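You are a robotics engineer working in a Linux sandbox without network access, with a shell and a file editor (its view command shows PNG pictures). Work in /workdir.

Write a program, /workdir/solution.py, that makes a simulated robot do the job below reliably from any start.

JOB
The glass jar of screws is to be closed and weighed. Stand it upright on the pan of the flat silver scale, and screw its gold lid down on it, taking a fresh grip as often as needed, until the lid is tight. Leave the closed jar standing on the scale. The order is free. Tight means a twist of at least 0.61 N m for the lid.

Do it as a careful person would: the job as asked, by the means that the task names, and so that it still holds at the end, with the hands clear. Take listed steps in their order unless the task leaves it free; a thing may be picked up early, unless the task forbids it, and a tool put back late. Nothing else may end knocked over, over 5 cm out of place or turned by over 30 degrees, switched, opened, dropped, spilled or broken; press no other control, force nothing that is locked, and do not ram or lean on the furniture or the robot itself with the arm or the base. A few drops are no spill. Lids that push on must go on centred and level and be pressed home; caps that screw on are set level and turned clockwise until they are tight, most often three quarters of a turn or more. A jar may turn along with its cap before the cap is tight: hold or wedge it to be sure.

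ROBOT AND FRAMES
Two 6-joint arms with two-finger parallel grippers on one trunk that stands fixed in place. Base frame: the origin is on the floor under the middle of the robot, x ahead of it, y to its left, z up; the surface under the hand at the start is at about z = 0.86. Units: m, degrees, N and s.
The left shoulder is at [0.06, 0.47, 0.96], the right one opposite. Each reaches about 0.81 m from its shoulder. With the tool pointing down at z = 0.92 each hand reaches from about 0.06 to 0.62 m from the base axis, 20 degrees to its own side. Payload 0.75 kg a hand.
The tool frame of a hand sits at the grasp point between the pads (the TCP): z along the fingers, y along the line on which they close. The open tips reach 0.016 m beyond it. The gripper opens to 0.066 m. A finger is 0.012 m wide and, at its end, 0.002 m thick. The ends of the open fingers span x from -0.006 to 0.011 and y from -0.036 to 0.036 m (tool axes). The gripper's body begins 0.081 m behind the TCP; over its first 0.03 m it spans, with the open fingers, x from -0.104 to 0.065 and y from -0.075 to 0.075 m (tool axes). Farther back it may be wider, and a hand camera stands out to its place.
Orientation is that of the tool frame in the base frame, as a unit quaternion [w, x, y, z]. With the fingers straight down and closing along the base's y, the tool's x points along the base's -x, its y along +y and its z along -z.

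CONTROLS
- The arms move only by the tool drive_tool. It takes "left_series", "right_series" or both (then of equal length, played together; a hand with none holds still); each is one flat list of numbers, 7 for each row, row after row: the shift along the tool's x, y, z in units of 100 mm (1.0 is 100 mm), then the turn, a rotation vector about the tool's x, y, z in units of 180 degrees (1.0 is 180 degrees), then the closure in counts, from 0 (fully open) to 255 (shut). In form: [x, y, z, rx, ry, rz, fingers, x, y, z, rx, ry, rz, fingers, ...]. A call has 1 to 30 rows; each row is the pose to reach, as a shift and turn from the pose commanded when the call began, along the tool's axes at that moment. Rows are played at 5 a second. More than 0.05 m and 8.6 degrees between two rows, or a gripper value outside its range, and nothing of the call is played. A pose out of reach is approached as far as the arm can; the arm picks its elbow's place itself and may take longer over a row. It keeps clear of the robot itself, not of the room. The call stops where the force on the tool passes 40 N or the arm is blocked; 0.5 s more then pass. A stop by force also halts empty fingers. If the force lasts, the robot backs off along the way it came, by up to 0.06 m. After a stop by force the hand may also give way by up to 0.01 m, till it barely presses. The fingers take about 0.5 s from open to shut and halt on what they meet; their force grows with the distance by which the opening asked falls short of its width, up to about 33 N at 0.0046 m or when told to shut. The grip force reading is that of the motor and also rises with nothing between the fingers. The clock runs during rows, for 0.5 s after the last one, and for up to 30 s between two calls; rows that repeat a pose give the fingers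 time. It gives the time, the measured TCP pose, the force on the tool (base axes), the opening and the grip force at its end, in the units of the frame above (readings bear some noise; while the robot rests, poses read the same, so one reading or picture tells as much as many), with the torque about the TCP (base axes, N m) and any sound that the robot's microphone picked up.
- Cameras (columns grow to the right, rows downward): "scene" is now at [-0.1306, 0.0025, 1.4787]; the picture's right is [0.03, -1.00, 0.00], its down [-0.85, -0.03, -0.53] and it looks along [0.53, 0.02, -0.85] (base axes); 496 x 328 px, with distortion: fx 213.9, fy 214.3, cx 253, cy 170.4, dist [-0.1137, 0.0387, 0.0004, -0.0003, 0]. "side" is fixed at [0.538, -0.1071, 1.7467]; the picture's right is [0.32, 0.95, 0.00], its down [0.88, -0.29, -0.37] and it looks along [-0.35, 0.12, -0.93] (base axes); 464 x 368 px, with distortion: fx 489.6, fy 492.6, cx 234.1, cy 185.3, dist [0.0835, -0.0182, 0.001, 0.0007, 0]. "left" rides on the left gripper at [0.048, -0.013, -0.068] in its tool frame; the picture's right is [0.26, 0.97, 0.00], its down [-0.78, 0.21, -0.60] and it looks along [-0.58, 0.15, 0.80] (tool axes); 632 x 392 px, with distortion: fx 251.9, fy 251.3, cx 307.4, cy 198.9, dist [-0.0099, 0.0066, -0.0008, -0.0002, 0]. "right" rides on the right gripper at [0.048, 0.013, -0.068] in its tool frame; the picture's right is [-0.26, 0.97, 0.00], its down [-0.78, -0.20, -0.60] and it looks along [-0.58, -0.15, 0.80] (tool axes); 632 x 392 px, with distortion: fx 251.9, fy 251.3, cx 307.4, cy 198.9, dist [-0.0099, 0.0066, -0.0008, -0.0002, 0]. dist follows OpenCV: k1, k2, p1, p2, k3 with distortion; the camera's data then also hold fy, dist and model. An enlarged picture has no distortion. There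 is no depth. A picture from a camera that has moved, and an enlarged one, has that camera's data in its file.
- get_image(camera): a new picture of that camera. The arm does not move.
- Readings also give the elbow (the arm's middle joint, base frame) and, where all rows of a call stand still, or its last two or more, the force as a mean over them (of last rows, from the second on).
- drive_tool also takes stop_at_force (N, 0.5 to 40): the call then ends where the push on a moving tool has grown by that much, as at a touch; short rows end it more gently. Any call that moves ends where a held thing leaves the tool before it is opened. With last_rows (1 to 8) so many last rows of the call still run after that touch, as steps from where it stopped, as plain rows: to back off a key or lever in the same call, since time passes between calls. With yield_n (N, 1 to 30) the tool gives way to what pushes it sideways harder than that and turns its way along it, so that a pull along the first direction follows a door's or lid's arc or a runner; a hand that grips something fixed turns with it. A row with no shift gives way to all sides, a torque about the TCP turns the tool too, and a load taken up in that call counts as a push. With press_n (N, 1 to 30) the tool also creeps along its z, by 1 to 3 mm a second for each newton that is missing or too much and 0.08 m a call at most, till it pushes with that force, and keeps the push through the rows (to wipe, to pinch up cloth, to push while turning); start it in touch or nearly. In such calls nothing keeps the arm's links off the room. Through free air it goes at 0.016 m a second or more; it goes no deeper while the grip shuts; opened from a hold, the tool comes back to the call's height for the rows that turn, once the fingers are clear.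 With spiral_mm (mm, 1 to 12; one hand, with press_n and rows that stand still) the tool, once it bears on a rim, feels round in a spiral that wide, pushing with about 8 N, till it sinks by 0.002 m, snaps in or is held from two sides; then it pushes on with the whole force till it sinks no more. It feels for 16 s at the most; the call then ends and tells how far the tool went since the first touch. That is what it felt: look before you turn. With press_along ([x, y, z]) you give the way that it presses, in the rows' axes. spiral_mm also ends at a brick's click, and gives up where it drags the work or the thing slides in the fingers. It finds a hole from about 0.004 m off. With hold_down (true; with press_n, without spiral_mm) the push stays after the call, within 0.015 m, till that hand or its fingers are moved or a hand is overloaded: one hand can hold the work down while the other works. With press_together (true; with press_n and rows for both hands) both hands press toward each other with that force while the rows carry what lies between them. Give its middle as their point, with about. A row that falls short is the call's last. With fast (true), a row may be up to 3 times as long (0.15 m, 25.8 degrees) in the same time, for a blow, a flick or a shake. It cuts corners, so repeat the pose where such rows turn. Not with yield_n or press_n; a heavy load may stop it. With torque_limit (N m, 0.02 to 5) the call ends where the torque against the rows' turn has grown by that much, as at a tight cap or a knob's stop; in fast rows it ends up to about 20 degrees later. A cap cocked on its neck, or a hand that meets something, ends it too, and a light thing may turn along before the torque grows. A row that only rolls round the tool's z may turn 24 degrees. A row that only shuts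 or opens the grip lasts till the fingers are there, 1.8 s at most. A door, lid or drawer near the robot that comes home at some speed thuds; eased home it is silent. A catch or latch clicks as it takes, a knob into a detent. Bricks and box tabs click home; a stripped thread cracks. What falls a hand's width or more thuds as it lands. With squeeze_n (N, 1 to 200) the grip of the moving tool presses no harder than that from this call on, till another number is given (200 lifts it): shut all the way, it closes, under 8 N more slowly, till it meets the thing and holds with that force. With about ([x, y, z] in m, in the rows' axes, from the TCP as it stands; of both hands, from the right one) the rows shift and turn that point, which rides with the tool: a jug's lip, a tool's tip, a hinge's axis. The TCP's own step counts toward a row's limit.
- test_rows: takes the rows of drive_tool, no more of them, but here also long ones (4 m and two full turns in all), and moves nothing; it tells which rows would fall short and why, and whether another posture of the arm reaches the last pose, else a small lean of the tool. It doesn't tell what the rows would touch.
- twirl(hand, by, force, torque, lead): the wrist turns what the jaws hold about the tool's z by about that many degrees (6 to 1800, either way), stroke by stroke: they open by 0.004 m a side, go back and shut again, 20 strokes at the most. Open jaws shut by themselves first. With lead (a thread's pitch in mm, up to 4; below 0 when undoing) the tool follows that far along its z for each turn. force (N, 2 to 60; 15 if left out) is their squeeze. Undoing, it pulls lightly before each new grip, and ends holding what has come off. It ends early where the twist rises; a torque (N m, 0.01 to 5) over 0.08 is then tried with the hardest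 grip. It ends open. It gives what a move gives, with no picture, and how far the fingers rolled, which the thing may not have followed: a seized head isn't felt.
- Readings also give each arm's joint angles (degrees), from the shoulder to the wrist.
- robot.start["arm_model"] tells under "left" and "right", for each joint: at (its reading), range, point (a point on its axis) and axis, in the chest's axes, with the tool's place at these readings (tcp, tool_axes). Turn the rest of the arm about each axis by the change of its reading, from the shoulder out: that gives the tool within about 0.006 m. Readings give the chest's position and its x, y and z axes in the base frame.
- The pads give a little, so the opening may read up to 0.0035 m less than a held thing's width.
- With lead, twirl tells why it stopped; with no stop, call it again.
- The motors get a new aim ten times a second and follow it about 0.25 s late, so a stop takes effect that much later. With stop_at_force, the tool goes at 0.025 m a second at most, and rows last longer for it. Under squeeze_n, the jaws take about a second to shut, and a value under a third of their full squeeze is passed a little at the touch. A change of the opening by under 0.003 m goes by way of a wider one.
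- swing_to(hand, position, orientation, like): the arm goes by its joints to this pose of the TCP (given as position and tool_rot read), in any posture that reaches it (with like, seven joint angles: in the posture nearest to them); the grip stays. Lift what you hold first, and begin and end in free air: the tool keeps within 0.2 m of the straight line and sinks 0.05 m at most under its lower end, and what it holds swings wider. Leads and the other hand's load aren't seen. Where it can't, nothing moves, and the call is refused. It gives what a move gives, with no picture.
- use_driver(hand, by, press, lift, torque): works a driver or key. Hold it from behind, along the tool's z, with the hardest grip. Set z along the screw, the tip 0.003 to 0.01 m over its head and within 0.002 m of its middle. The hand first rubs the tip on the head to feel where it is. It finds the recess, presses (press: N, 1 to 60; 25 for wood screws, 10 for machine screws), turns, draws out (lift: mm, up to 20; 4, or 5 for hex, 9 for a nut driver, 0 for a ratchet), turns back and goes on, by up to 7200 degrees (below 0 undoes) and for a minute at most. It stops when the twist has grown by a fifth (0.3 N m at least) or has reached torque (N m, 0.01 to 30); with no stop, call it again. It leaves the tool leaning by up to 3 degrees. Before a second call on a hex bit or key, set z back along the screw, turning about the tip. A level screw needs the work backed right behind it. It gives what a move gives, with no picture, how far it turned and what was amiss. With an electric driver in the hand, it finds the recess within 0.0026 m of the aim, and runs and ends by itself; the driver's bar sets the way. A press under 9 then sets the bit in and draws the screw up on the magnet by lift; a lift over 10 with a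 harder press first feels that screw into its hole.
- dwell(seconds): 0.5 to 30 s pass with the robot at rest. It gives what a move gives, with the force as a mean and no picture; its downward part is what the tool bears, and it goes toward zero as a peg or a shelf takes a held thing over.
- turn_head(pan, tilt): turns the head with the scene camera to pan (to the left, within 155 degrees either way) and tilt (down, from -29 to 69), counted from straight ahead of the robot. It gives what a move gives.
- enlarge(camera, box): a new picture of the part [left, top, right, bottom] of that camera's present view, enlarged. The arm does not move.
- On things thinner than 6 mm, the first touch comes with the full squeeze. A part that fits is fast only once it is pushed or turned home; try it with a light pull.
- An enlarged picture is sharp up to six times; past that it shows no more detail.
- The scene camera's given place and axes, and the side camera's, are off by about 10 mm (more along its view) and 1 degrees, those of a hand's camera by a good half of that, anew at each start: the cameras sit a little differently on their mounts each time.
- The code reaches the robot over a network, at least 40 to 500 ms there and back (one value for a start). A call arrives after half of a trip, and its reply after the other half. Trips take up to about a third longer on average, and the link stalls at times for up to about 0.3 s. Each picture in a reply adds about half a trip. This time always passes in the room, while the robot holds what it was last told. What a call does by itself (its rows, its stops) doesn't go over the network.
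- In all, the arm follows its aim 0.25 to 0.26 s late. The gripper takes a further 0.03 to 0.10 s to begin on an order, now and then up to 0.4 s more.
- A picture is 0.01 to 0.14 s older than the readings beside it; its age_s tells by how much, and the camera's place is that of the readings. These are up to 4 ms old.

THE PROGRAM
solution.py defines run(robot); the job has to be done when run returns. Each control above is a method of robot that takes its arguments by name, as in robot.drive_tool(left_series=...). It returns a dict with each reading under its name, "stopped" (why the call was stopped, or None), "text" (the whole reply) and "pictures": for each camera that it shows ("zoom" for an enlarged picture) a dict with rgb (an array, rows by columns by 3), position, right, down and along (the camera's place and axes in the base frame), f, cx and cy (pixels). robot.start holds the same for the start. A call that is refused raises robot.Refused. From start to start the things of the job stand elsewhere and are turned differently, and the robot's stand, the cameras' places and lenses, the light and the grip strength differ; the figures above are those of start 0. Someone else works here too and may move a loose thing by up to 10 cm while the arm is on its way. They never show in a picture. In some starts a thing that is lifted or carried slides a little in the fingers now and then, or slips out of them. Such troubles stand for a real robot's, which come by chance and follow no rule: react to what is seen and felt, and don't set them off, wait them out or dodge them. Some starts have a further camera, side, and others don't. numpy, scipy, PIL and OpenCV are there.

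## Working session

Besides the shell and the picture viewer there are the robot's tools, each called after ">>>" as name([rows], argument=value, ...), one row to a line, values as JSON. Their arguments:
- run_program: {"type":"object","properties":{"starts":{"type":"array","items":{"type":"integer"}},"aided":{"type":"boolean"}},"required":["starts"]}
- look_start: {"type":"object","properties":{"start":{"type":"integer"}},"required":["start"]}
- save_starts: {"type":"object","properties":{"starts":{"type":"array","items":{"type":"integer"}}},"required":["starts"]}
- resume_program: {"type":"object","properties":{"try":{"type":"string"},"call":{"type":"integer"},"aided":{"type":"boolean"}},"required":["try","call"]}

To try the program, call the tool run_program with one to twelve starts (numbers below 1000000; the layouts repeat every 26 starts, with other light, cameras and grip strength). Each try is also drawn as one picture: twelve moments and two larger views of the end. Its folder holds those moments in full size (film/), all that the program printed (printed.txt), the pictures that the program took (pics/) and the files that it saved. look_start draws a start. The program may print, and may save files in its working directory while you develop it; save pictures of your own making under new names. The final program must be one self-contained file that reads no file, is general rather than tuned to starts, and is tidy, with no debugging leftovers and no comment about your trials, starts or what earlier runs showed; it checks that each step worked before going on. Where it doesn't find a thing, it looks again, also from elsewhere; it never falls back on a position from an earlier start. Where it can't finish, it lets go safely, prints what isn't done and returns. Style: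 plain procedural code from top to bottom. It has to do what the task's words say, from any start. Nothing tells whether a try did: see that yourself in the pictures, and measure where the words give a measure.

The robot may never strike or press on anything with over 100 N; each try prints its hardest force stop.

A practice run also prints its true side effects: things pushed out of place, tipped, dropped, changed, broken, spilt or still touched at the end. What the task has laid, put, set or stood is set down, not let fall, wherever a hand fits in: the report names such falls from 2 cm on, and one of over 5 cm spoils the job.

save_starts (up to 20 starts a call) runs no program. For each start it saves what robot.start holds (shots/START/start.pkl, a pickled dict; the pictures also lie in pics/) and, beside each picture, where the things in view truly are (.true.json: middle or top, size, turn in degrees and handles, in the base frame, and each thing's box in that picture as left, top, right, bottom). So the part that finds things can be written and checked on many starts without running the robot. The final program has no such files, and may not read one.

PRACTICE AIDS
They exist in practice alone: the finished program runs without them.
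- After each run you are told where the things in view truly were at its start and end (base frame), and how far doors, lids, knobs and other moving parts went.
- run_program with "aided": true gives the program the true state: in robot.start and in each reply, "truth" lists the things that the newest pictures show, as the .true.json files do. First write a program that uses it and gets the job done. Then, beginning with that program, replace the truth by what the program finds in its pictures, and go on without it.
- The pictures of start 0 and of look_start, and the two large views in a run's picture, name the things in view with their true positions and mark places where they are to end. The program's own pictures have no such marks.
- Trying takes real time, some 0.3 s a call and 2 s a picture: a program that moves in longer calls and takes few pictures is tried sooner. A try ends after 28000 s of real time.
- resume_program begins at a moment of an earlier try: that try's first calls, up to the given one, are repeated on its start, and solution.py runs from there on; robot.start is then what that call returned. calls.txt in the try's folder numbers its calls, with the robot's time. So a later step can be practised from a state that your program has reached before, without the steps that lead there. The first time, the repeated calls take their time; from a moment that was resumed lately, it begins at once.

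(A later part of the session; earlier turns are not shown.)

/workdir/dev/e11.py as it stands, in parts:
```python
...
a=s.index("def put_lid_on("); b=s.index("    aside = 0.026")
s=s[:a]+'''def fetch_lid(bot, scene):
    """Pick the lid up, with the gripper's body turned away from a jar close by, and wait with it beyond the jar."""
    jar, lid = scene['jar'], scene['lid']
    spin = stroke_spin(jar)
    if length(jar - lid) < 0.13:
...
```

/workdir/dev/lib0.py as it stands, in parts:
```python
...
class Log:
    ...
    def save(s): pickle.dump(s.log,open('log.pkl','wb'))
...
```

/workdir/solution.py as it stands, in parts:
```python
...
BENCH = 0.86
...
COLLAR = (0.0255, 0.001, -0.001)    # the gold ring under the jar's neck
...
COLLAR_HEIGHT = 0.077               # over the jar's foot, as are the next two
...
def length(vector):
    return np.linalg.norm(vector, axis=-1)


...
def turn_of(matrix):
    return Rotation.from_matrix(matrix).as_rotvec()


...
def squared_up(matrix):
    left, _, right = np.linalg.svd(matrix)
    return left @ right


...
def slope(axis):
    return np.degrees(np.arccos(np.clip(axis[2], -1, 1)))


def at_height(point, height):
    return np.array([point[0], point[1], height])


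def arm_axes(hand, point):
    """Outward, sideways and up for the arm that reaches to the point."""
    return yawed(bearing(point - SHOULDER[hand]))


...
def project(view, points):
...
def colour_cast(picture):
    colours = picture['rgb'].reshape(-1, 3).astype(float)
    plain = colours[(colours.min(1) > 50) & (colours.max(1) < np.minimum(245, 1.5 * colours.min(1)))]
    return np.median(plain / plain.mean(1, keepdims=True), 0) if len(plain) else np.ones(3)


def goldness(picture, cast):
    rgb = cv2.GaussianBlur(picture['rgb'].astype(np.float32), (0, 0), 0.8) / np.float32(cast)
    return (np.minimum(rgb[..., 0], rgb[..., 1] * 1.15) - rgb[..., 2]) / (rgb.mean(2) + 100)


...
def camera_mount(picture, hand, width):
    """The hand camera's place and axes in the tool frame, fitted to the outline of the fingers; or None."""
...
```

>>> run_program(starts=[216,217,218,219,220,221,222,223,224], aided=false)

```text
start 216: the program ran to its end; ended at 289 s after 220 calls; force stops 0; side effects: none; picture: runs/026_start216/film.png
truly, at the start (base frame, m): screw jar middle [0.281, -0.16, 0.906], turned -53.0 degrees; kitchen scale pan top [0.418, 0.15, 0.878], turned -90.0 degrees; kitchen scale tare button middle [0.314, 0.095, 0.879], slid to -0.0 (shut 0.0, open 0.002); lid middle [0.3, -0.02, 0.867], turned -90.0 degrees; kitchen scale middle [0.4, 0.15, 0.869], turned -90.0 degrees; test card middle [0.31, 0.325, 0.86], turned 0.0 degrees; label roll middle [0.6, 0.05, 0.886], turned -90.0 degrees; short rail clamp middle [0.595, -0.353, 0.866], turned -81.0 degrees; relay socket middle [0.618, -0.305, 0.869], turned -89.0 degrees; long rail clamp middle [0.593, -0.38, 0.866], turned -90.0 degrees; relay socket middle [0.637, -0.312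, 0.885], turned -50.0 degrees
truly, at the end (base frame, m): screw jar middle [0.419, 0.145, 0.924], turned -22.0 degrees; kitchen scale pan top [0.418, 0.15, 0.878], turned -90.0 degrees; lid middle [0.419, 0.145, 0.967], turned 37.0 degrees; test card middle [0.31, 0.325, 0.86], turned 0.0 degrees; rubber stamp middle [0.6, 0.31, 0.899], turned -80.0 degrees; kitchen scale middle [0.4, 0.15, 0.869], turned -90.0 degrees; microfibre cloth middle [0.412, 0.548, 0.863], its own corners [[0.287, 0.676, 0.863], [0.282, 0.432, 0.864], [0.529, 0.426, 0.863], [0.533, 0.669, 0.864]], 100% lying open; ink pad middle [0.685, 0.32, 0.866], turned -90.0 degrees; kitchen scale tare button middle [0.314, 0.095, 0.879], slid to -0.0 (shut 0.0, open 0.002); dryer heat dial middle [0.731, 0.45, 0.986], turned to -50.0 degrees (shut -50.0, open 50.0); printer power switch middle [0.707, 0.174, 0.945], turned to -25.0 degrees (shut -25.0, open 25.0); dryer heat switch middle [0.726, 0.45, 0.915], turned to -25.0 degrees (shut -25.0, open 25.0); label roll middle [0.6, 0.05, 0.886], turned -90.0 degrees; print key middle [0.712, 0.11, 0.935], slid to -0.0 (shut 0.0, open 0.004); long rail clamp middle [0.593, -0.38, 0.866], turned -90.0 degrees; grey terminal block with a red wire middle [0.594, -0.449, 0.864], turned -90.0 degrees
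truly, parts that move: kitchen scale tare button slides from 0 (shut) to 2 (open) mm: -0 at the start, -0 to -0 on the way, -0 at the end; dryer heat dial turns from -50 (shut) to 50 (open) degrees: -50 at the start, -50 to -50 on the way, -50 at the end; printer power switch turns from -25 (shut) to 25 (open) degrees: -25 at the start, -25 to -25 on the way, -25 at the end; dryer heat switch turns from -25 (shut) to 25 (open) degrees: -25 at the start, -25 to -25 on the way, -25 at the end; print key slides from 0 (shut) to 4 (open) mm: -0 at the start, -0 to -0 on the way, -0 at the end; dryer door turns from 0 (shut) to 110 (open) degrees: 0 at the start, 0 to 0 on the way, 0 at the end; printer lid turns from 0 (shut) to 105 (open) degrees: -0 at the start, -0 to -0 on the way, -0 at the end
The lid is tight: the wrist read 0.90 N m.
The closed jar stands on the scale.

start 217: the program ran to its end; ended at 528 s after 320 calls; force stops 0; side effects: none; picture: runs/026_start217/film.png
truly, at the start (base frame, m): screw jar middle [0.412, -0.213, 0.906], turned -66.0 degrees; kitchen scale pan top [0.418, 0.1, 0.878], turned -90.0 degrees; microfibre cloth middle [0.412, 0.498, 0.863], its own corners [[0.287, 0.626, 0.863], [0.282, 0.382, 0.864], [0.529, 0.376, 0.863], [0.533, 0.619, 0.864]], 100% lying open; lid middle [0.3, -0.07, 0.867], turned -90.0 degrees; test card middle [0.31, 0.275, 0.86], turned 0.0 degrees; dryer door middle [0.729, 0.548, 0.988], turned to 0.0 degrees (shut 0.0, open 110.0); dryer heat dial middle [0.731, 0.4, 0.986], turned to -50.0 degrees (shut -50.0, open 50.0); rubber stamp middle [0.6, 0.26, 0.899], turned -80.0 degrees; kitchen scale tare button middle [0.314, 0.045, 0.879], slid to -0.0 (shut 0.0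, open 0.002); dryer heat switch middle [0.726, 0.4, 0.915], turned to -25.0 degrees (shut -25.0, open 25.0); relay socket middle [0.618, -0.355, 0.869], turned -89.0 degrees; short rail clamp middle [0.595, -0.403, 0.866], turned -81.0 degrees; relay socket middle [0.637, -0.361, 0.885], turned -50.0 degrees; long rail clamp middle [0.593, -0.43, 0.866], turned -90.0 degrees; relay socket middle [0.667, -0.363, 0.897], turned -106.0 degrees; relay socket middle [0.632, -0.423, 0.885], turned -70.0 degrees
truly, at the end (base frame, m): screw jar middle [0.425, 0.098, 0.924], turned -57.0 degrees; kitchen scale pan top [0.418, 0.1, 0.878], turned -90.0 degrees; test card middle [0.31, 0.275, 0.86], turned 0.0 degrees; microfibre cloth middle [0.412, 0.498, 0.863], its own corners [[0.287, 0.626, 0.863], [0.282, 0.382, 0.864], [0.529, 0.376, 0.863], [0.533, 0.619, 0.864]], 100% lying open; rubber stamp middle [0.6, 0.26, 0.899], turned -80.0 degrees; lid middle [0.425, 0.098, 0.967], turned 6.0 degrees; kitchen scale middle [0.4, 0.1, 0.869], turned -90.0 degrees; dryer heat dial middle [0.731, 0.4, 0.986], turned to -50.0 degrees (shut -50.0, open 50.0); ink pad middle [0.685, 0.27, 0.866], turned -90.0 degrees; dryer heat switch middle [0.726, 0.4, 0.915], turned to -25.0 degrees (shut -25.0, open 25.0); kitchen scale tare button middle [0.314, 0.045, 0.879], slid to -0.0 (shut 0.0, open 0.002); dryer door middle [0.729, 0.548, 0.988], turned to 0.0 degrees (shut 0.0, open 110.0); long rail clamp middle [0.593, -0.43, 0.866], turned -90.0 degrees; short rail clamp middle [0.595, -0.403, 0.866], turned -81.0 degrees; grey terminal block with a red wire middle [0.594, -0.499, 0.864], turned -90.0 degrees; relay socket middle [0.632, -0.423, 0.885], turned -70.0 degrees
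truly, parts that move: dryer door turns from 0 (shut) to 110 (open) degrees: 0 at the start, 0 to 0 on the way, 0 at the end; dryer heat dial turns from -50 (shut) to 50 (open) degrees: -50 at the start, -50 to -50 on the way, -50 at the end; kitchen scale tare button slides from 0 (shut) to 2 (open) mm: -0 at the start, -0 to -0 on the way, -0 at the end; dryer heat switch turns from -25 (shut) to 25 (open) degrees: -25 at the start, -25 to -25 on the way, -25 at the end; printer power switch turns from -25 (shut) to 25 (open) degrees: -25 at the start, -25 to -25 on the way, -25 at the end; print key slides from 0 (shut) to 4 (open) mm: -0 at the start, -0 to -0 on the way, -0 at the end; grey push button cap slides from 0 (shut) to 5 (open) mm: -0 at the start, -0 to -0 on the way, -0 at the end; printer lid turns from 0 (shut) to 105 (open) degrees: -0 at the start, -0 to -0 on the way, -0 at the end
Trouble: the right hand finds things 4 cm from where they were seen
Trouble: the left hand finds things 5 cm from where they were seen
The lid is tight: the wrist read 1.24 N m.
The closed jar stands on the scale.

start 218: the program ran to its end; ended at 373 s after 263 calls; force stops 0; side effects: none; picture: runs/026_start218/film.png
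truly, at the start (base frame, m): screw jar middle [0.491, -0.024, 0.906], turned 130.0 degrees; kitchen scale pan top [0.418, 0.2, 0.878], turned -90.0 degrees; kitchen scale tare button middle [0.314, 0.145, 0.879], slid to -0.0 (shut 0.0, open 0.002); kitchen scale middle [0.4, 0.2, 0.869], turned -90.0 degrees; lid middle [0.3, 0.03, 0.867], turned -90.0 degrees; test card middle [0.31, 0.375, 0.86], turned 0.0 degrees; tubular connector middle [0.605, -0.727, 0.865], turned -160.0 degrees; pale nylon housing middle [0.608, -0.698, 0.865], turned 65.0 degrees; tubular connector middle [0.607, -0.672, 0.865], turned -24.0 degrees; tubular connector middle [0.621, -0.677, 0.873], turned -82.0 degrees; screw bag middle [0.611, -0.623, 0.867]; yellowed nylon housing middle [0.633, -0.727, 0.881], turned -29.0 degrees; yellowed nylon housing middle [0.621, -0.747, 0.865], turned -91.0 degrees; tubular connector middle [0.633, -0.718, 0.865], turned -134.0 degrees; pale nylon housing middle [0.651, -0.727, 0.889], turned 24.0 degrees; yellowed nylon housing middle [0.634, -0.759, 0.873], turned -177.0 degrees
truly, at the end (base frame, m): screw jar middle [0.418, 0.209, 0.924], turned 152.0 degrees; kitchen scale pan top [0.418, 0.2, 0.878], turned -90.0 degrees; lid middle [0.418, 0.209, 0.967], turned 0.0 degrees; kitchen scale middle [0.4, 0.2, 0.869], turned -90.0 degrees; test card middle [0.31, 0.375, 0.86], turned 0.0 degrees; rubber stamp middle [0.6, 0.36, 0.899], turned -80.0 degrees; kitchen scale tare button middle [0.314, 0.145, 0.879], slid to -0.0 (shut 0.0, open 0.002); printer power switch middle [0.707, 0.224, 0.945], turned to -25.0 degrees (shut -25.0, open 25.0); ink pad middle [0.685, 0.37, 0.866], turned -90.0 degrees; label roll middle [0.6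, 0.1, 0.886], turned -90.0 degrees; microfibre cloth middle [0.412, 0.598, 0.863], its own corners [[0.287, 0.726, 0.863], [0.282, 0.482, 0.864], [0.529, 0.476, 0.863], [0.533, 0.719, 0.864]], 100% lying open; print key middle [0.712, 0.16, 0.935], slid to -0.0 (shut 0.0, open 0.004); dryer heat dial middle [0.731, 0.5, 0.986], turned to -50.0 degrees (shut -50.0, open 50.0); grey terminal block with a red wire middle [0.594, -0.399, 0.864], turned -90.0 degrees; long rail clamp middle [0.593, -0.33, 0.866], turned -90.0 degrees; two-pole barrier strip middle [0.621, -0.455, 0.87], turned -94.0 degrees
truly, parts that move: kitchen scale tare button slides from 0 (shut) to 2 (open) mm: -0 at the start, -0 to -0 on the way, -0 at the end; printer power switch turns from -25 (shut) to 25 (open) degrees: -25 at the start, -25 to -25 on the way, -25 at the end; print key slides from 0 (shut) to 4 (open) mm: -0 at the start, -0 to -0 on the way, -0 at the end; dryer heat dial turns from -50 (shut) to 50 (open) degrees: -50 at the start, -50 to -50 on the way, -50 at the end; front feed roller turns from 0 (shut) to 360 (open) degrees: -0.2 at the start, -0.2 to -0.2 on the way, -0.2 at the end; printer lid turns from 0 (shut) to 105 (open) degrees: -0 at the start, -0 to -0 on the way, -0 at the end; grey push button cap slides from 0 (shut) to 5 (open) mm: -0 at the start, -0 to -0 on the way, -0 at the end
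The lid is tight: the wrist read 0.92 N m.
The closed jar stands on the scale.

start 219: the program ran to its end; ended at 396 s after 223 calls; force stops 0; side effects: none; picture: runs/026_start219/film.png
truly, at the start (base frame, m): screw jar middle [0.294, -0.151, 0.906], turned -10.0 degrees; kitchen scale pan top [0.418, 0.1, 0.878], turned -90.0 degrees; kitchen scale tare button middle [0.314, 0.045, 0.879], slid to -0.0 (shut 0.0, open 0.002); kitchen scale middle [0.4, 0.1, 0.869], turned -90.0 degrees; lid middle [0.3, -0.07, 0.867], turned -90.0 degrees; test card middle [0.31, 0.275, 0.86], turned 0.0 degrees; label roll middle [0.6, 0.0, 0.886], turned -90.0 degrees; short rail clamp middle [0.595, -0.403, 0.866], turned -81.0 degrees; relay socket middle [0.618, -0.355, 0.869], turned -89.0 degrees; relay socket middle [0.637, -0.362, 0.885], turned -50.0 degrees; long rail clamp middle [0.593, -0.43, 0.866], turned -90.0 degrees; relay socket middle [0.632, -0.423, 0.885], turned -70.0 degrees; relay socket middle [0.667, -0.363, 0.897], turned -106.0 degrees; rubber stamp middle [0.6, 0.26, 0.899], turned -80.0 degrees; relay socket middle [0.644, -0.439, 0.899], turned 117.0 degrees; relay socket middle [0.63, -0.419, 0.869], turned -67.0 degrees
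truly, at the end (base frame, m): screw jar middle [0.426, 0.095, 0.924], turned 8.0 degrees; kitchen scale pan top [0.418, 0.1, 0.878], turned -90.0 degrees; test card middle [0.31, 0.275, 0.86], turned 0.0 degrees; rubber stamp middle [0.6, 0.26, 0.899], turned -80.0 degrees; microfibre cloth middle [0.412, 0.498, 0.863], its own corners [[0.287, 0.626, 0.863], [0.282, 0.382, 0.864], [0.529, 0.376, 0.863], [0.533, 0.619, 0.864]], 100% lying open; lid middle [0.426, 0.095, 0.967], turned 86.0 degrees; kitchen scale middle [0.4, 0.1, 0.869], turned -90.0 degrees; ink pad middle [0.685, 0.27, 0.866], turned -90.0 degrees; dryer heat dial middle [0.731, 0.4, 0.986], turned to -50.0 degrees (shut -50.0, open 50.0); dryer heat switch middle [0.726, 0.4, 0.915], turned to -25.0 degrees (shut -25.0, open 25.0); kitchen scale tare button middle [0.314, 0.045, 0.879], slid to -0.0 (shut 0.0, open 0.002); printer power switch middle [0.707, 0.124, 0.945], turned to -25.0 degrees (shut -25.0, open 25.0); dryer door middle [0.73, 0.547, 0.988], turned to 0.0 degrees (shut 0.0, open 110.0); long rail clamp middle [0.593, -0.43, 0.866], turned -90.0 degrees; short rail clamp middle [0.595, -0.403, 0.866], turned -81.0 degrees; grey terminal block with a red wire middle [0.594, -0.499, 0.864], turned -90.0 degrees
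truly, parts that move: kitchen scale tare button slides from 0 (shut) to 2 (open) mm: -0 at the start, -0 to -0 on the way, -0 at the end; dryer heat dial turns from -50 (shut) to 50 (open) degrees: -50 at the start, -50 to -50 on the way, -50 at the end; dryer heat switch turns from -25 (shut) to 25 (open) degrees: -25 at the start, -25 to -25 on the way, -25 at the end; printer power switch turns from -25 (shut) to 25 (open) degrees: -25 at the start, -25 to -25 on the way, -25 at the end; dryer door turns from 0 (shut) to 110 (open) degrees: 0 at the start, 0 to 0 on the way, 0 at the end; print key slides from 0 (shut) to 4 (open) mm: -0 at the start, -0 to -0 on the way, -0 at the end; printer lid turns from 0 (shut) to 105 (open) degrees: -0 at the start, -0 to -0 on the way, -0 at the end; grey push button cap slides from 0 (shut) to 5 (open) mm: -0 at the start, -0 to -0 on the way, -0 at the end
The lid is tight: the wrist read 0.90 N m.
The closed jar stands on the scale.

start 220: the program ran to its end; ended at 314 s after 212 calls; force stops 0; side effects: none; picture: runs/026_start220/film.png
truly, at the start (base frame, m): screw jar middle [0.313, -0.183, 0.906], turned -97.0 degrees; kitchen scale pan top [0.418, 0.1, 0.878], turned -90.0 degrees; kitchen scale tare button middle [0.314, 0.045, 0.879], slid to -0.0 (shut 0.0, open 0.002); lid middle [0.3, -0.07, 0.867], turned -90.0 degrees; kitchen scale middle [0.4, 0.1, 0.869], turned -90.0 degrees; test card middle [0.31, 0.275, 0.86], turned 0.0 degrees; relay socket middle [0.618, -0.355, 0.869], turned -89.0 degrees; short rail clamp middle [0.595, -0.403, 0.866], turned -81.0 degrees; label roll middle [0.6, 0.0, 0.886], turned -90.0 degrees; relay socket middle [0.637, -0.361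, 0.885], turned -50.0 degrees; long rail clamp middle [0.593, -0.43, 0.866], turned -90.0 degrees; relay socket middle [0.667, -0.363, 0.897], turned -106.0 degrees; relay socket middle [0.632, -0.423, 0.885], turned -70.0 degrees; relay socket middle [0.63, -0.419, 0.869], turned -67.0 degrees; relay socket middle [0.644, -0.439, 0.899], turned 117.0 degrees; relay socket middle [0.668, -0.354, 0.869], turned -89.0 degrees
truly, at the end (base frame, m): screw jar middle [0.422, 0.1, 0.924], turned -74.0 degrees; kitchen scale pan top [0.418, 0.1, 0.878], turned -90.0 degrees; test card middle [0.31, 0.275, 0.86], turned 0.0 degrees; rubber stamp middle [0.6, 0.26, 0.899], turned -80.0 degrees; lid middle [0.422, 0.1, 0.967], turned 95.0 degrees; microfibre cloth middle [0.412, 0.498, 0.863], its own corners [[0.287, 0.626, 0.863], [0.282, 0.382, 0.864], [0.529, 0.376, 0.863], [0.533, 0.619, 0.864]], 100% lying open; kitchen scale middle [0.4, 0.1, 0.869], turned -90.0 degrees; dryer heat dial middle [0.731, 0.4, 0.986], turned to -50.0 degrees (shut -50.0, open 50.0); ink pad middle [0.685, 0.27, 0.866], turned -90.0 degrees; kitchen scale tare button middle [0.314, 0.045, 0.879], slid to -0.0 (shut 0.0, open 0.002); printer power switch middle [0.707, 0.124, 0.945], turned to -25.0 degrees (shut -25.0, open 25.0); dryer door middle [0.729, 0.548, 0.988], turned to 0.0 degrees (shut 0.0, open 110.0); long rail clamp middle [0.593, -0.43, 0.866], turned -90.0 degrees; short rail clamp middle [0.595, -0.403, 0.866], turned -81.0 degrees; grey terminal block with a red wire middle [0.594, -0.499, 0.864], turned -90.0 degrees; relay socket middle [0.632, -0.423, 0.885], turned -70.0 degrees
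truly, parts that move: kitchen scale tare button slides from 0 (shut) to 2 (open) mm: -0 at the start, -0 to -0 on the way, -0 at the end; dryer heat dial turns from -50 (shut) to 50 (open) degrees: -50 at the start, -50 to -50 on the way, -50 at the end; printer power switch turns from -25 (shut) to 25 (open) degrees: -25 at the start, -25 to -25 on the way, -25 at the end; dryer door turns from 0 (shut) to 110 (open) degrees: 0 at the start, 0 to 0 on the way, 0 at the end; print key slides from 0 (shut) to 4 (open) mm: -0 at the start, -0 to -0 on the way, -0 at the end; printer lid turns from 0 (shut) to 105 (open) degrees: -0 at the start, -0 to -0 on the way, -0 at the end; grey push button cap slides from 0 (shut) to 5 (open) mm: -0 at the start, -0 to -0 on the way, -0 at the end
The lid is tight: the wrist read 0.93 N m.
The closed jar stands on the scale.

start 221: the program ran to its end; ended at 574 s after 368 calls; force stops 0; side effects: none; picture: runs/026_start221/film.png
truly, at the start (base frame, m): screw jar middle [0.425, -0.046, 0.906], turned -157.0 degrees; kitchen scale pan top [0.418, 0.1, 0.878], turned -90.0 degrees; lid middle [0.3, -0.07, 0.867], turned -90.0 degrees; kitchen scale tare button middle [0.314, 0.045, 0.879], slid to -0.0 (shut 0.0, open 0.002); kitchen scale middle [0.4, 0.1, 0.869], turned -90.0 degrees; test card middle [0.31, 0.275, 0.86], turned 0.0 degrees; label roll middle [0.6, 0.0, 0.886], turned -90.0 degrees; rubber stamp middle [0.6, 0.26, 0.899], turned -80.0 degrees
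truly, at the end (base frame, m): screw jar middle [0.415, 0.11, 0.924], turned -142.0 degrees; kitchen scale pan top [0.418, 0.1, 0.878], turned -90.0 degrees; microfibre cloth middle [0.412, 0.498, 0.863], its own corners [[0.287, 0.626, 0.863], [0.282, 0.382, 0.864], [0.529, 0.376, 0.863], [0.533, 0.619, 0.864]], 100% lying open; test card middle [0.31, 0.275, 0.86], turned 0.0 degrees; rubber stamp middle [0.6, 0.26, 0.899], turned -80.0 degrees; lid middle [0.415, 0.11, 0.967], turned 120.0 degrees; dryer heat dial middle [0.731, 0.4, 0.986], turned to -50.0 degrees (shut -50.0, open 50.0); ink pad middle [0.685, 0.27, 0.866], turned -90.0 degrees; dryer heat switch middle [0.726, 0.4, 0.915], turned to -25.0 degrees (shut -25.0, open 25.0); kitchen scale middle [0.4, 0.1, 0.869], turned -90.0 degrees; dryer door middle [0.73, 0.547, 0.988], turned to 0.0 degrees (shut 0.0, open 110.0); printer power switch middle [0.707, 0.124, 0.945], turned to -25.0 degrees (shut -25.0, open 25.0); kitchen scale tare button middle [0.314, 0.045, 0.879], slid to -0.0 (shut 0.0, open 0.002); long rail clamp middle [0.593, -0.43, 0.866], turned -90.0 degrees; short rail clamp middle [0.595, -0.403, 0.866], turned -81.0 degrees; grey terminal block with a red wire middle [0.594, -0.499, 0.864], turned -90.0 degrees
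truly, parts that move: kitchen scale tare button slides from 0 (shut) to 2 (open) mm: -0 at the start, -0 to -0 on the way, -0 at the end; dryer heat switch turns from -25 (shut) to 25 (open) degrees: -25 at the start, -25 to -25 on the way, -25 at the end; dryer door turns from 0 (shut) to 110 (open) degrees: 0 at the start, 0 to 0 on the way, 0 at the end; printer power switch turns from -25 (shut) to 25 (open) degrees: -25 at the start, -25 to -25 on the way, -25 at the end; dryer heat dial turns from -50 (shut) to 50 (open) degrees: -50 at the start, -50 to -50 on the way, -50 at the end; print key slides from 0 (shut) to 4 (open) mm: -0 at the start, -0 to -0 on the way, -0 at the end; printer lid turns from 0 (shut) to 105 (open) degrees: -0 at the start, -0 to -0 on the way, -0 at the end
Trouble: the left hand finds things 13 cm from where they were seen
Trouble: the left hand finds things 4 cm from where they were seen
The lid is tight: the wrist read 0.99 N m.
The closed jar stands on the scale.

start 222: the program ran to its end; ended at 322 s after 234 calls; force stops 0; side effects: none; picture: runs/026_start222/film.png
truly, at the start (base frame, m): screw jar middle [0.307, -0.194, 0.906], turned 76.0 degrees; kitchen scale pan top [0.418, 0.15, 0.878], turned -90.0 degrees; kitchen scale tare button middle [0.314, 0.095, 0.879], slid to -0.0 (shut 0.0, open 0.002); lid middle [0.3, -0.02, 0.867], turned -90.0 degrees; kitchen scale middle [0.4, 0.15, 0.869], turned -90.0 degrees; test card middle [0.31, 0.325, 0.86], turned 0.0 degrees; label roll middle [0.6, 0.05, 0.886], turned -90.0 degrees; short rail clamp middle [0.595, -0.353, 0.866], turned -81.0 degrees; relay socket middle [0.618, -0.305, 0.869], turned -89.0 degrees; relay socket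 middle [0.637, -0.311, 0.885], turned -50.0 degrees; long rail clamp middle [0.593, -0.38, 0.866], turned -90.0 degrees
truly, at the end (base frame, m): screw jar middle [0.413, 0.152, 0.924], turned 101.0 degrees; kitchen scale pan top [0.418, 0.15, 0.878], turned -90.0 degrees; lid middle [0.413, 0.152, 0.967], turned 22.0 degrees; test card middle [0.31, 0.325, 0.86], turned 0.0 degrees; rubber stamp middle [0.6, 0.31, 0.899], turned -80.0 degrees; kitchen scale middle [0.4, 0.15, 0.869], turned -90.0 degrees; microfibre cloth middle [0.412, 0.548, 0.863], its own corners [[0.287, 0.676, 0.863], [0.282, 0.432, 0.864], [0.529, 0.426, 0.863], [0.533, 0.669, 0.864]], 100% lying open; ink pad middle [0.685, 0.32, 0.866], turned -90.0 degrees; kitchen scale tare button middle [0.314, 0.095, 0.879], slid to -0.0 (shut 0.0, open 0.002); dryer heat dial middle [0.731, 0.45, 0.986], turned to -50.0 degrees (shut -50.0, open 50.0); printer power switch middle [0.707, 0.174, 0.945], turned to -25.0 degrees (shut -25.0, open 25.0); dryer heat switch middle [0.726, 0.45, 0.915], turned to -25.0 degrees (shut -25.0, open 25.0); label roll middle [0.6, 0.05, 0.886], turned -90.0 degrees; print key middle [0.712, 0.11, 0.935], slid to -0.0 (shut 0.0, open 0.004); long rail clamp middle [0.593, -0.38, 0.866], turned -90.0 degrees; grey terminal block with a red wire middle [0.594, -0.449, 0.864], turned -90.0 degrees
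truly, parts that move: kitchen scale tare button slides from 0 (shut) to 2 (open) mm: -0 at the start, -0 to -0 on the way, -0 at the end; dryer heat dial turns from -50 (shut) to 50 (open) degrees: -50 at the start, -50 to -50 on the way, -50 at the end; printer power switch turns from -25 (shut) to 25 (open) degrees: -25 at the start, -25 to -25 on the way, -25 at the end; dryer heat switch turns from -25 (shut) to 25 (open) degrees: -25 at the start, -25 to -25 on the way, -25 at the end; print key slides from 0 (shut) to 4 (open) mm: -0 at the start, -0 to -0 on the way, -0 at the end; dryer door turns from 0 (shut) to 110 (open) degrees: 0 at the start, 0 to 0 on the way, 0 at the end; printer lid turns from 0 (shut) to 105 (open) degrees: -0 at the start, -0 to -0 on the way, -0 at the end; grey push button cap slides from 0 (shut) to 5 (open) mm: -0 at the start, -0 to -0 on the way, -0 at the end
The lid is tight: the wrist read 0.98 N m.
The closed jar stands on the scale.

start 223: the program ran to its end; ended at 403 s after 254 calls; force stops 0; side effects: none; picture: runs/026_start223/film.png
truly, at the start (base frame, m): screw jar middle [0.396, -0.242, 0.906], turned -135.0 degrees; kitchen scale pan top [0.468, 0.05, 0.878], turned -90.0 degrees; microfibre cloth middle [0.462, 0.448, 0.863], its own corners [[0.337, 0.576, 0.863], [0.332, 0.332, 0.864], [0.579, 0.326, 0.863], [0.583, 0.569, 0.864]], 100% lying open; lid middle [0.35, -0.12, 0.867], turned -90.0 degrees; test card middle [0.36, 0.225, 0.86], turned 0.0 degrees; kitchen scale tare button middle [0.364, -0.005, 0.879], slid to -0.0 (shut 0.0, open 0.002); dryer door middle [0.779, 0.498, 0.988], turned to 0.0 degrees (shut 0.0, open 110.0); dryer heat dial middle [0.781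, 0.35, 0.986], turned to -50.0 degrees (shut -50.0, open 50.0); rubber stamp middle [0.65, 0.21, 0.899], turned -80.0 degrees; kitchen scale middle [0.45, 0.05, 0.869], turned -90.0 degrees; dryer heat switch middle [0.776, 0.35, 0.915], turned to -25.0 degrees (shut -25.0, open 25.0); short rail clamp middle [0.645, -0.453, 0.866], turned -81.0 degrees; relay socket middle [0.668, -0.405, 0.869], turned -89.0 degrees
truly, at the end (base frame, m): screw jar middle [0.474, 0.05, 0.924], turned -99.0 degrees; kitchen scale pan top [0.468, 0.05, 0.878], turned -90.0 degrees; microfibre cloth middle [0.462, 0.448, 0.863], its own corners [[0.337, 0.576, 0.863], [0.332, 0.332, 0.864], [0.579, 0.326, 0.863], [0.583, 0.569, 0.864]], 100% lying open; test card middle [0.36, 0.225, 0.86], turned 0.0 degrees; rubber stamp middle [0.65, 0.21, 0.899], turned -80.0 degrees; lid middle [0.474, 0.05, 0.967], turned 104.0 degrees; kitchen scale middle [0.45, 0.05, 0.869], turned -90.0 degrees; dryer heat dial middle [0.781, 0.35, 0.986], turned to -50.0 degrees (shut -50.0, open 50.0); dryer heat switch middle [0.776, 0.35, 0.915], turned to -25.0 degrees (shut -25.0, open 25.0); ink pad middle [0.735, 0.22, 0.866], turned -90.0 degrees; kitchen scale tare button middle [0.364, -0.005, 0.879], slid to -0.0 (shut 0.0, open 0.002); dryer door middle [0.779, 0.498, 0.988], turned to 0.0 degrees (shut 0.0, open 110.0); long rail clamp middle [0.643, -0.48, 0.866], turned -90.0 degrees; short rail clamp middle [0.645, -0.453, 0.866], turned -81.0 degrees; relay socket middle [0.668, -0.405, 0.869], turned -89.0 degrees; grey terminal block with a red wire middle [0.644, -0.549, 0.864], turned -90.0 degrees
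truly, parts that move: kitchen scale tare button slides from 0 (shut) to 2 (open) mm: -0 at the start, -0 to -0 on the way, -0 at the end; dryer door turns from 0 (shut) to 110 (open) degrees: 0 at the start, 0 to 0 on the way, 0 at the end; dryer heat dial turns from -50 (shut) to 50 (open) degrees: -50 at the start, -50 to -50 on the way, -50 at the end; dryer heat switch turns from -25 (shut) to 25 (open) degrees: -25 at the start, -25 to -25 on the way, -25 at the end; print key slides from 0 (shut) to 4 (open) mm: -0 at the start, -0 to -0 on the way, -0 at the end; printer lid turns from 0 (shut) to 105 (open) degrees: -0 at the start, -0 to -0 on the way, -0 at the end; printer power switch turns from -25 (shut) to 25 (open) degrees: -25 at the start, -25 to -25 on the way, -25 at the end
The lid is tight: the wrist read 0.97 N m.
The closed jar stands on the scale.

start 224: the program ran to its end; ended at 389 s after 259 calls; force stops 0; side effects: none; picture: runs/026_start224/film.png
truly, at the start (base frame, m): screw jar middle [0.429, -0.248, 0.906], turned 30.0 degrees; kitchen scale pan top [0.468, 0.1, 0.878], turned -90.0 degrees; kitchen scale tare button middle [0.364, 0.045, 0.879], slid to -0.0 (shut 0.0, open 0.002); lid middle [0.35, -0.07, 0.867], turned -90.0 degrees; kitchen scale middle [0.45, 0.1, 0.869], turned -90.0 degrees; test card middle [0.36, 0.275, 0.86], turned 0.0 degrees; label roll middle [0.65, 0.0, 0.886], turned -90.0 degrees
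truly, at the end (base frame, m): screw jar middle [0.469, 0.096, 0.924], turned 67.0 degrees; kitchen scale pan top [0.468, 0.1, 0.878], turned -90.0 degrees; test card middle [0.36, 0.275, 0.86], turned 0.0 degrees; lid middle [0.469, 0.096, 0.967], turned 105.0 degrees; microfibre cloth middle [0.462, 0.498, 0.863], its own corners [[0.337, 0.626, 0.863], [0.332, 0.382, 0.864], [0.579, 0.376, 0.863], [0.583, 0.619, 0.864]], 100% lying open; rubber stamp middle [0.65, 0.26, 0.899], turned -80.0 degrees; kitchen scale middle [0.45, 0.1, 0.869], turned -90.0 degrees; kitchen scale tare button middle [0.364, 0.045, 0.879], slid to -0.0 (shut 0.0, open 0.002); ink pad middle [0.735, 0.27, 0.866], turned -90.0 degrees; dryer heat dial middle [0.781, 0.4, 0.986], turned to -50.0 degrees (shut -50.0, open 50.0); dryer heat switch middle [0.776, 0.4, 0.915], turned to -25.0 degrees (shut -25.0, open 25.0); printer power switch middle [0.757, 0.124, 0.945], turned to -25.0 degrees (shut -25.0, open 25.0); long rail clamp middle [0.643, -0.43, 0.866], turned -90.0 degrees; dryer door middle [0.78, 0.547, 0.988], turned to 0.0 degrees (shut 0.0, open 110.0); short rail clamp middle [0.645, -0.403, 0.866], turned -81.0 degrees; label roll middle [0.65, 0.0, 0.886], turned -90.0 degrees
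truly, parts that move: kitchen scale tare button slides from 0 (shut) to 2 (open) mm: -0 at the start, -0 to -0 on the way, -0 at the end; dryer heat dial turns from -50 (shut) to 50 (open) degrees: -50 at the start, -50 to -50 on the way, -50 at the end; dryer heat switch turns from -25 (shut) to 25 (open) degrees: -25 at the start, -25 to -25 on the way, -25 at the end; printer power switch turns from -25 (shut) to 25 (open) degrees: -25 at the start, -25 to -25 on the way, -25 at the end; dryer door turns from 0 (shut) to 110 (open) degrees: 0 at the start, 0 to 0 on the way, 0 at the end; print key slides from 0 (shut) to 4 (open) mm: -0 at the start, -0 to -0 on the way, -0 at the end; printer lid turns from 0 (shut) to 105 (open) degrees: -0 at the start, -0 to -0 on the way, -0 at the end
The lid is tight: the wrist read 0.93 N m.
The closed jar stands on the scale.
```

View /workdir/runs/026_start221/film.png

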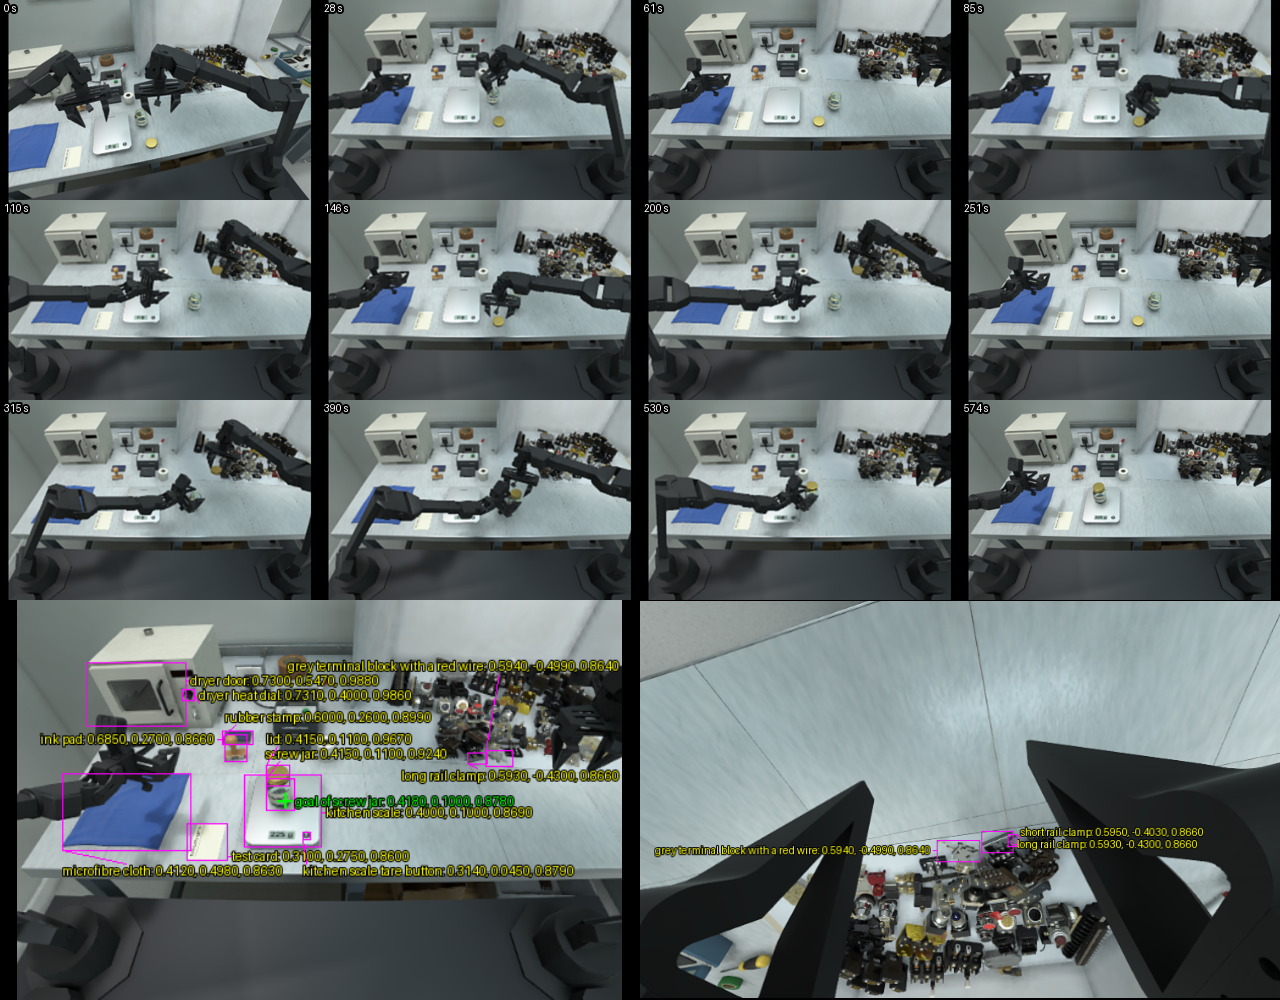

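```bash
cd /workdir/runs/026_start221; ls pics | grep png | head -70 | tr '\n' ' '; echo; ls film; sed -n 1,90p calls.txt | tr '\n' ';'
```

```text
000_left.png 000_right.png 000_scene.png 000_side.png 006_scene.png 007_zoom.png 008_zoom.png 009_zoom.png 010_zoom.png 011_zoom.png 012_zoom.png 013_zoom.png 014_zoom.png 015_zoom.png 018_zoom.png 020_zoom.png 022_zoom.png 025_zoom.png 048_scene.png 049_zoom.png 050_zoom.png 051_zoom.png 052_zoom.png 053_zoom.png 054_zoom.png 055_zoom.png 056_zoom.png 057_zoom.png 060_zoom.png 062_zoom.png 065_zoom.png 069_zoom.png 071_zoom.png 074_zoom.png 076_zoom.png 087_zoom.png 114_scene.png 115_zoom.png 116_zoom.png 117_zoom.png 118_zoom.png 119_zoom.png 120_zoom.png 121_zoom.png 122_zoom.png 123_zoom.png 125_zoom.png 128_zoom.png 130_zoom.png 134_zoom.png 136_zoom.png 138_zoom.png 140_zoom.png 148_zoom.png 150_zoom.png 174_scene.png 175_zoom.png 176_zoom.png 177_zoom.png 178_zoom.png 179_zoom.png 180_zoom.png 181_zoom.png 182_zoom.png 183_zoom.png 185_zoom.png 187_zoom.png 189_zoom.png 193_zoom.png 195_zoom.png 
00_0s.png
01_28s.png
02_61s.png
03_85s.png
04_110s.png
05_146s.png
06_200s.png
07_251s.png
08_315s.png
09_390s.png
10_530s.png
11_574s.png
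1 2.8 s dwell;2 8.1 s drive_tool;3 11.5 s swing_to;4 12.8 s turn_head;5 13.1 s get_image;6 13.3 s enlarge;7 13.8 s enlarge;8 14.2 s enlarge;9 14.5 s enlarge;10 14.9 s enlarge;11 15.3 s enlarge;12 15.6 s enlarge;13 16.0 s enlarge;14 16.3 s enlarge;15 21.0 s drive_tool;16 21.2 s enlarge;17 23.1 s drive_tool;18 23.3 s enlarge;19 25.2 s drive_tool;20 25.4 s enlarge;21 27.6 s drive_tool;22 27.8 s enlarge;23 29.6 s drive_tool;24 31.7 s drive_tool;25 35.0 s drive_tool;26 36.5 s drive_tool;27 38.6 s drive_tool;28 40.3 s drive_tool;29 42.0 s drive_tool;30 43.7 s drive_tool;31 45.5 s drive_tool;32 47.6 s dwell;33 48.9 s drive_tool;34 50.0 s drive_tool;35 52.1 s drive_tool;36 53.6 s drive_tool;37 56.5 s drive_tool;38 59.3 s drive_tool;39 60.5 s turn_head;40 60.7 s get_image;41 60.9 s enlarge;42 61.4 s enlarge;43 61.7 s enlarge;44 62.1 s enlarge;45 62.4 s enlarge;46 62.8 s enlarge;47 63.1 s enlarge;48 63.5 s enlarge;49 63.9 s enlarge;50 68.5 s drive_tool;51 68.8 s enlarge;52 71.3 s drive_tool;53 71.7 s enlarge;54 74.0 s drive_tool;55 74.2 s enlarge;56 76.0 s drive_tool;57 79.5 s drive_tool;58 79.7 s enlarge;59 82.6 s drive_tool;60 82.8 s enlarge;61 84.6 s drive_tool;62 84.9 s enlarge;63 86.5 s drive_tool;64 86.7 s enlarge;65 88.7 s drive_tool;66 90.3 s drive_tool;67 93.0 s drive_tool;68 97.1 s drive_tool;69 99.3 s dwell;70 102.8 s drive_tool;71 107.1 s drive_tool;72 107.3 s enlarge;73 110.4 s drive_tool;74 112.2 s drive_tool;75 114.3 s drive_tool;76 120.0 s drive_tool;77 121.7 s drive_tool;78 126.0 s drive_tool;79 129.7 s drive_tool;80 131.6 s drive_tool;81 133.5 s drive_tool;82 135.2 s drive_tool;83 136.9 s drive_tool;84 138.6 s drive_tool;85 141.0 s dwell;86 142.4 s drive_tool;87 143.4 s drive_tool;88 145.6 s drive_tool;89 147.4 s drive_tool;90 150.6 s drive_tool;
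```

```bash
cd /workdir/runs/026_start221/pics; python3 - <<'EOF'
from PIL import Image
ims=[Image.open(f).convert('RGB').resize((420,420)) for f in ('087_zoom.png','148_zoom.png','150_zoom.png')]
W=Image.new('RGB',(1260,420))
for i,m in enumerate(ims): W.paste(m,(420*i,0))
W.save('/workdir/dev/a.png')
EOF
cat 087_zoom.json | head -c 700
```

```text
{"position": [0.2721, -0.0272, 1.0319], "right": [-0.2666, 0.1411, -0.9534], "down": [0.4069, 0.9132, 0.0213], "along": [0.8737, -0.3823, -0.3009], "f": 328.3, "cx": 229.2, "cy": 260.3, "age_s": 0.034}
```

View /workdir/dev/a.png

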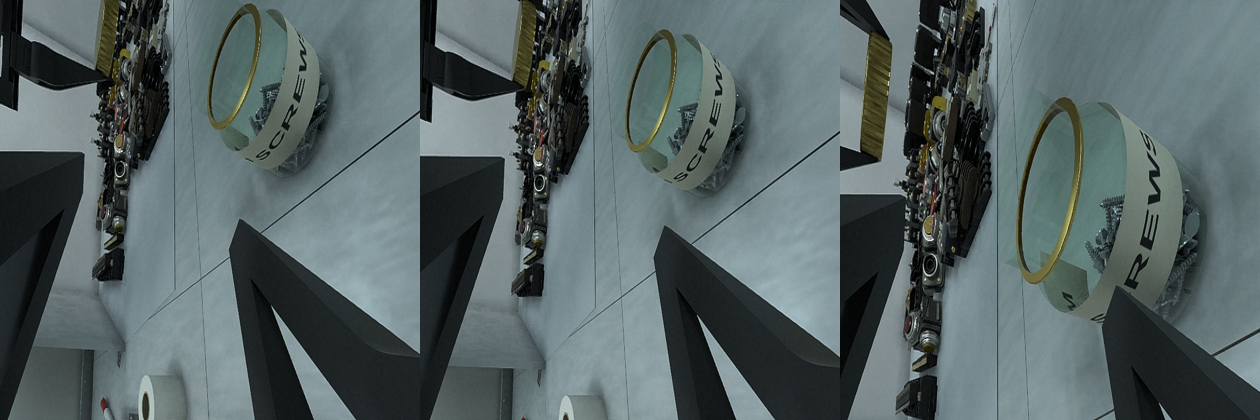

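```bash
cd /workdir/dev; cat > replay_left.py <<'EOF'
import sys,json,numpy as np
from PIL import Image
ns={}; exec(open(sys.argv[1]).read(),ns); globals().update(ns)
def load(d,n):
    j=json.load(open(f'{d}/pics/{n}.json')); j['rgb']=np.array(Image.open(f'{d}/pics/{n}.png').convert('RGB')); return j
d=sys.argv[2]
cast=colour_cast(load(d,'000_left'))
ma=squared_up([[0.256,-0.7756,-0.577],[0.9667,0.2053,0.153],[0,-0.5969,0.8023]]); mp=np.array([0.0475,-0.0126,-0.0678])
for n in sys.argv[3:]:
    p=load(d,n); ax=squared_up(np.c_[p['right'],p['down'],p['along']]); pos=np.array(p['position'])
    ta=ax@ma.T; tp=pos-ta@mp
    guess=at_height(tp+0.1*arm_axes('left',tp)[:,0],BENCH+COLLAR_HEIGHT)
    v=dict(p,position=pos,axes=ax,gold=goldness(p,cast))
    of=ns['fit_gold']
    def spy(*a,**k):
        r=of(*a,**k); print('   fit',np.round(r[0]-guess,3),'px',np.round(project(v,r[0])),'slope',round(slope(r[1])),'seen',round(r[2],2)); return r
    ns['fit_gold']=spy
    m,a,s=ns['find_outline'](v,guess,COLLAR,0.07,0.1)
    ns['fit_gold']=of
    print(n,p['rgb'].shape,'guess',np.round(guess,3),'off',np.round(m-guess,3),'seen',round(s,2))
EOF
python3 replay_left.py /workdir/solution.py /workdir/runs/026_start221 087_zoom 148_zoom; cat relook.py | head -40
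```

```text
   fit [-0.033 -0.021 -0.011] px [347.  65.] slope 11 seen 1.0
087_zoom (389, 632, 3) guess [ 0.392 -0.148  0.937] off [-0.033 -0.021 -0.011] seen 1.0
   fit [-0.025 -0.017 -0.01 ] px [342.  87.] slope 11 seen 1.0
148_zoom (389, 632, 3) guess [ 0.384 -0.153  0.937] off [-0.025 -0.017 -0.01 ] seen 1.0
import sys,pickle,glob,time
from sol import *
import dbgkit; dbgkit.G['print']=1
for d in sorted(glob.glob('/workdir/runs/%s*'%sys.argv[1])):
    L=pickle.load(open(d+'/log.pkl','rb')); K=pickle.load(open(d+'/looks.pkl','rb'))
    for k in K:
        if not eval(sys.argv[2]): continue
        p=L[k['i']][2]['pictures']['zoom']; v=dict(p,gold=goldness(p,colour_cast(L[0][2]['pictures'][k['hand']])),position=k['position'],axes=k['axes'])
        t=time.process_time(); m,a,s=find_outline(v,k['guess'],k['shape'],k['span'],0.1 if k['shape']==COLLAR or k['hand']=='left' else 0.004)
        print(d[-7:],k['i'],((m-k['guess'])*1000).round(),np.degrees(a[:2]).round(1),'%.2f'%s,'%.1fs'%(time.process_time()-t))
```

```bash
cd /workdir/dev; cat > replay_left.py <<'EOF'
import sys,json,numpy as np
from PIL import Image
ns={}; exec(open(sys.argv[1]).read(),ns); globals().update(ns)
def load(d,n):
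    j=json.load(open(f'{d}/pics/{n}.json')); j['rgb']=np.array(Image.open(f'{d}/pics/{n}.png').convert('RGB')); return j
d=sys.argv[2]
p0=load(d,'000_left'); cast=colour_cast(p0)
ma=squared_up([[0.256,-0.7756,-0.577],[0.9667,0.2053,0.153],[0,-0.5969,0.8023]]); mp=np.array([0.0475,-0.0126,-0.0678])
fp,fa=camera_mount(p0,'left',0.0659); print('mount',np.round(fp-mp,4),np.degrees(turn_of(ma.T@fa)).round(1))
rng=np.random.default_rng(0)
for n in sys.argv[3:]:
    p=load(d,n); ax=squared_up(np.c_[p['right'],p['down'],p['along']]); pos=np.array(p['position'])
    ta=ax@ma.T; tp=pos-ta@mp
    for k in range(10):
        guess=at_height(tp+0.1*arm_axes('left',tp)[:,0],BENCH+COLLAR_HEIGHT)+rng.normal(0,0.006,3)*(k>0)
        v=dict(p,position=tp+ta@fp,axes=ta@fa,gold=goldness(p,cast))
        m,a,s=ns['find_outline'](v,guess,COLLAR,0.07,0.1)
        print(n,'guess',np.round(guess,3),'off',np.round(m-guess,3),'%.0f cm'%(100*length(m-guess)),'px',np.round(project(v,m)),'slope',round(slope(a)),'seen',round(s,2))
EOF
python3 replay_left.py /workdir/solution.py /workdir/runs/026_start221 087_zoom 148_zoom
```

```text
mount [-0.0074 -0.002  -0.0015] [-0.4  0.1 -0.1]
087_zoom guess [ 0.392 -0.148  0.937] off [-0.026 -0.016 -0.009] 3 cm px [347.  65.] slope 11 seen 1.0
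087_zoom guess [ 0.393 -0.151  0.939] off [-0.027 -0.013 -0.011] 3 cm px [347.  65.] slope 11 seen 1.0
087_zoom guess [ 0.4   -0.143  0.933] off [-0.034 -0.022 -0.005] 4 cm px [347.  65.] slope 11 seen 1.0
087_zoom guess [ 0.385 -0.152  0.937] off [-0.071  0.049  0.089] 12 cm px [164. -46.] slope 5 seen 0.78
087_zoom guess [ 0.378 -0.15   0.93 ] off [-0.065  0.047  0.097] 13 cm px [164. -47.] slope 5 seen 0.78
087_zoom guess [ 0.388 -0.152  0.935] off [-0.073  0.037  0.09 ] 12 cm px [164. -67.] slope 5 seen 0.8
087_zoom guess [ 0.395 -0.142  0.936] off [-0.028 -0.022 -0.008] 4 cm px [347.  65.] slope 11 seen 1.0
087_zoom guess [ 0.4   -0.152  0.939] off [-0.034 -0.012 -0.011] 4 cm px [347.  65.] slope 11 seen 1.0
087_zoom guess [ 0.398 -0.148  0.933] off [-0.031 -0.017 -0.005] 4 cm px [347.  65.] slope 11 seen 1.0
087_zoom guess [ 0.387 -0.151  0.938] off [-0.074  0.049  0.088] 12 cm px [164. -47.] slope 5 seen 0.78
148_zoom guess [ 0.384 -0.153  0.937] off [-0.018 -0.012 -0.007] 2 cm px [342.  87.] slope 11 seen 1.0
148_zoom guess [ 0.387 -0.151  0.939] off [-0.021 -0.013 -0.01 ] 3 cm px [342.  87.] slope 11 seen 1.0
148_zoom guess [ 0.38  -0.153  0.942] off [-0.049  0.003  0.081] 10 cm px [158. -24.] slope 5 seen 0.76
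148_zoom guess [ 0.393 -0.16   0.946] off [-0.026 -0.005 -0.017] 3 cm px [342.  87.] slope 11 seen 1.0
148_zoom guess [ 0.392 -0.148  0.939] off [-0.026 -0.017 -0.009] 3 cm px [342.  87.] slope 11 seen 1.0
148_zoom guess [ 0.382 -0.144  0.949] off [-0.016 -0.021 -0.019] 3 cm px [342.  87.] slope 11 seen 1.0
148_zoom guess [ 0.395 -0.145  0.939] off [-0.028 -0.02  -0.01 ] 4 cm px [342.  87.] slope 11 seen 1.0
148_zoom guess [ 0.377 -0.153  0.941] off [-0.01  -0.012 -0.011] 2 cm px [342.  87.] slope 11 seen 1.0
148_zoom guess [ 0.376 -0.15   0.94 ] off [-0.01  -0.015 -0.01 ] 2 cm px [342.  87.] slope 11 seen 1.0
148_zoom guess [ 0.388 -0.16   0.933] off [-0.022 -0.005 -0.003] 2 cm px [342.  87.] slope 11 seen 1.0
```

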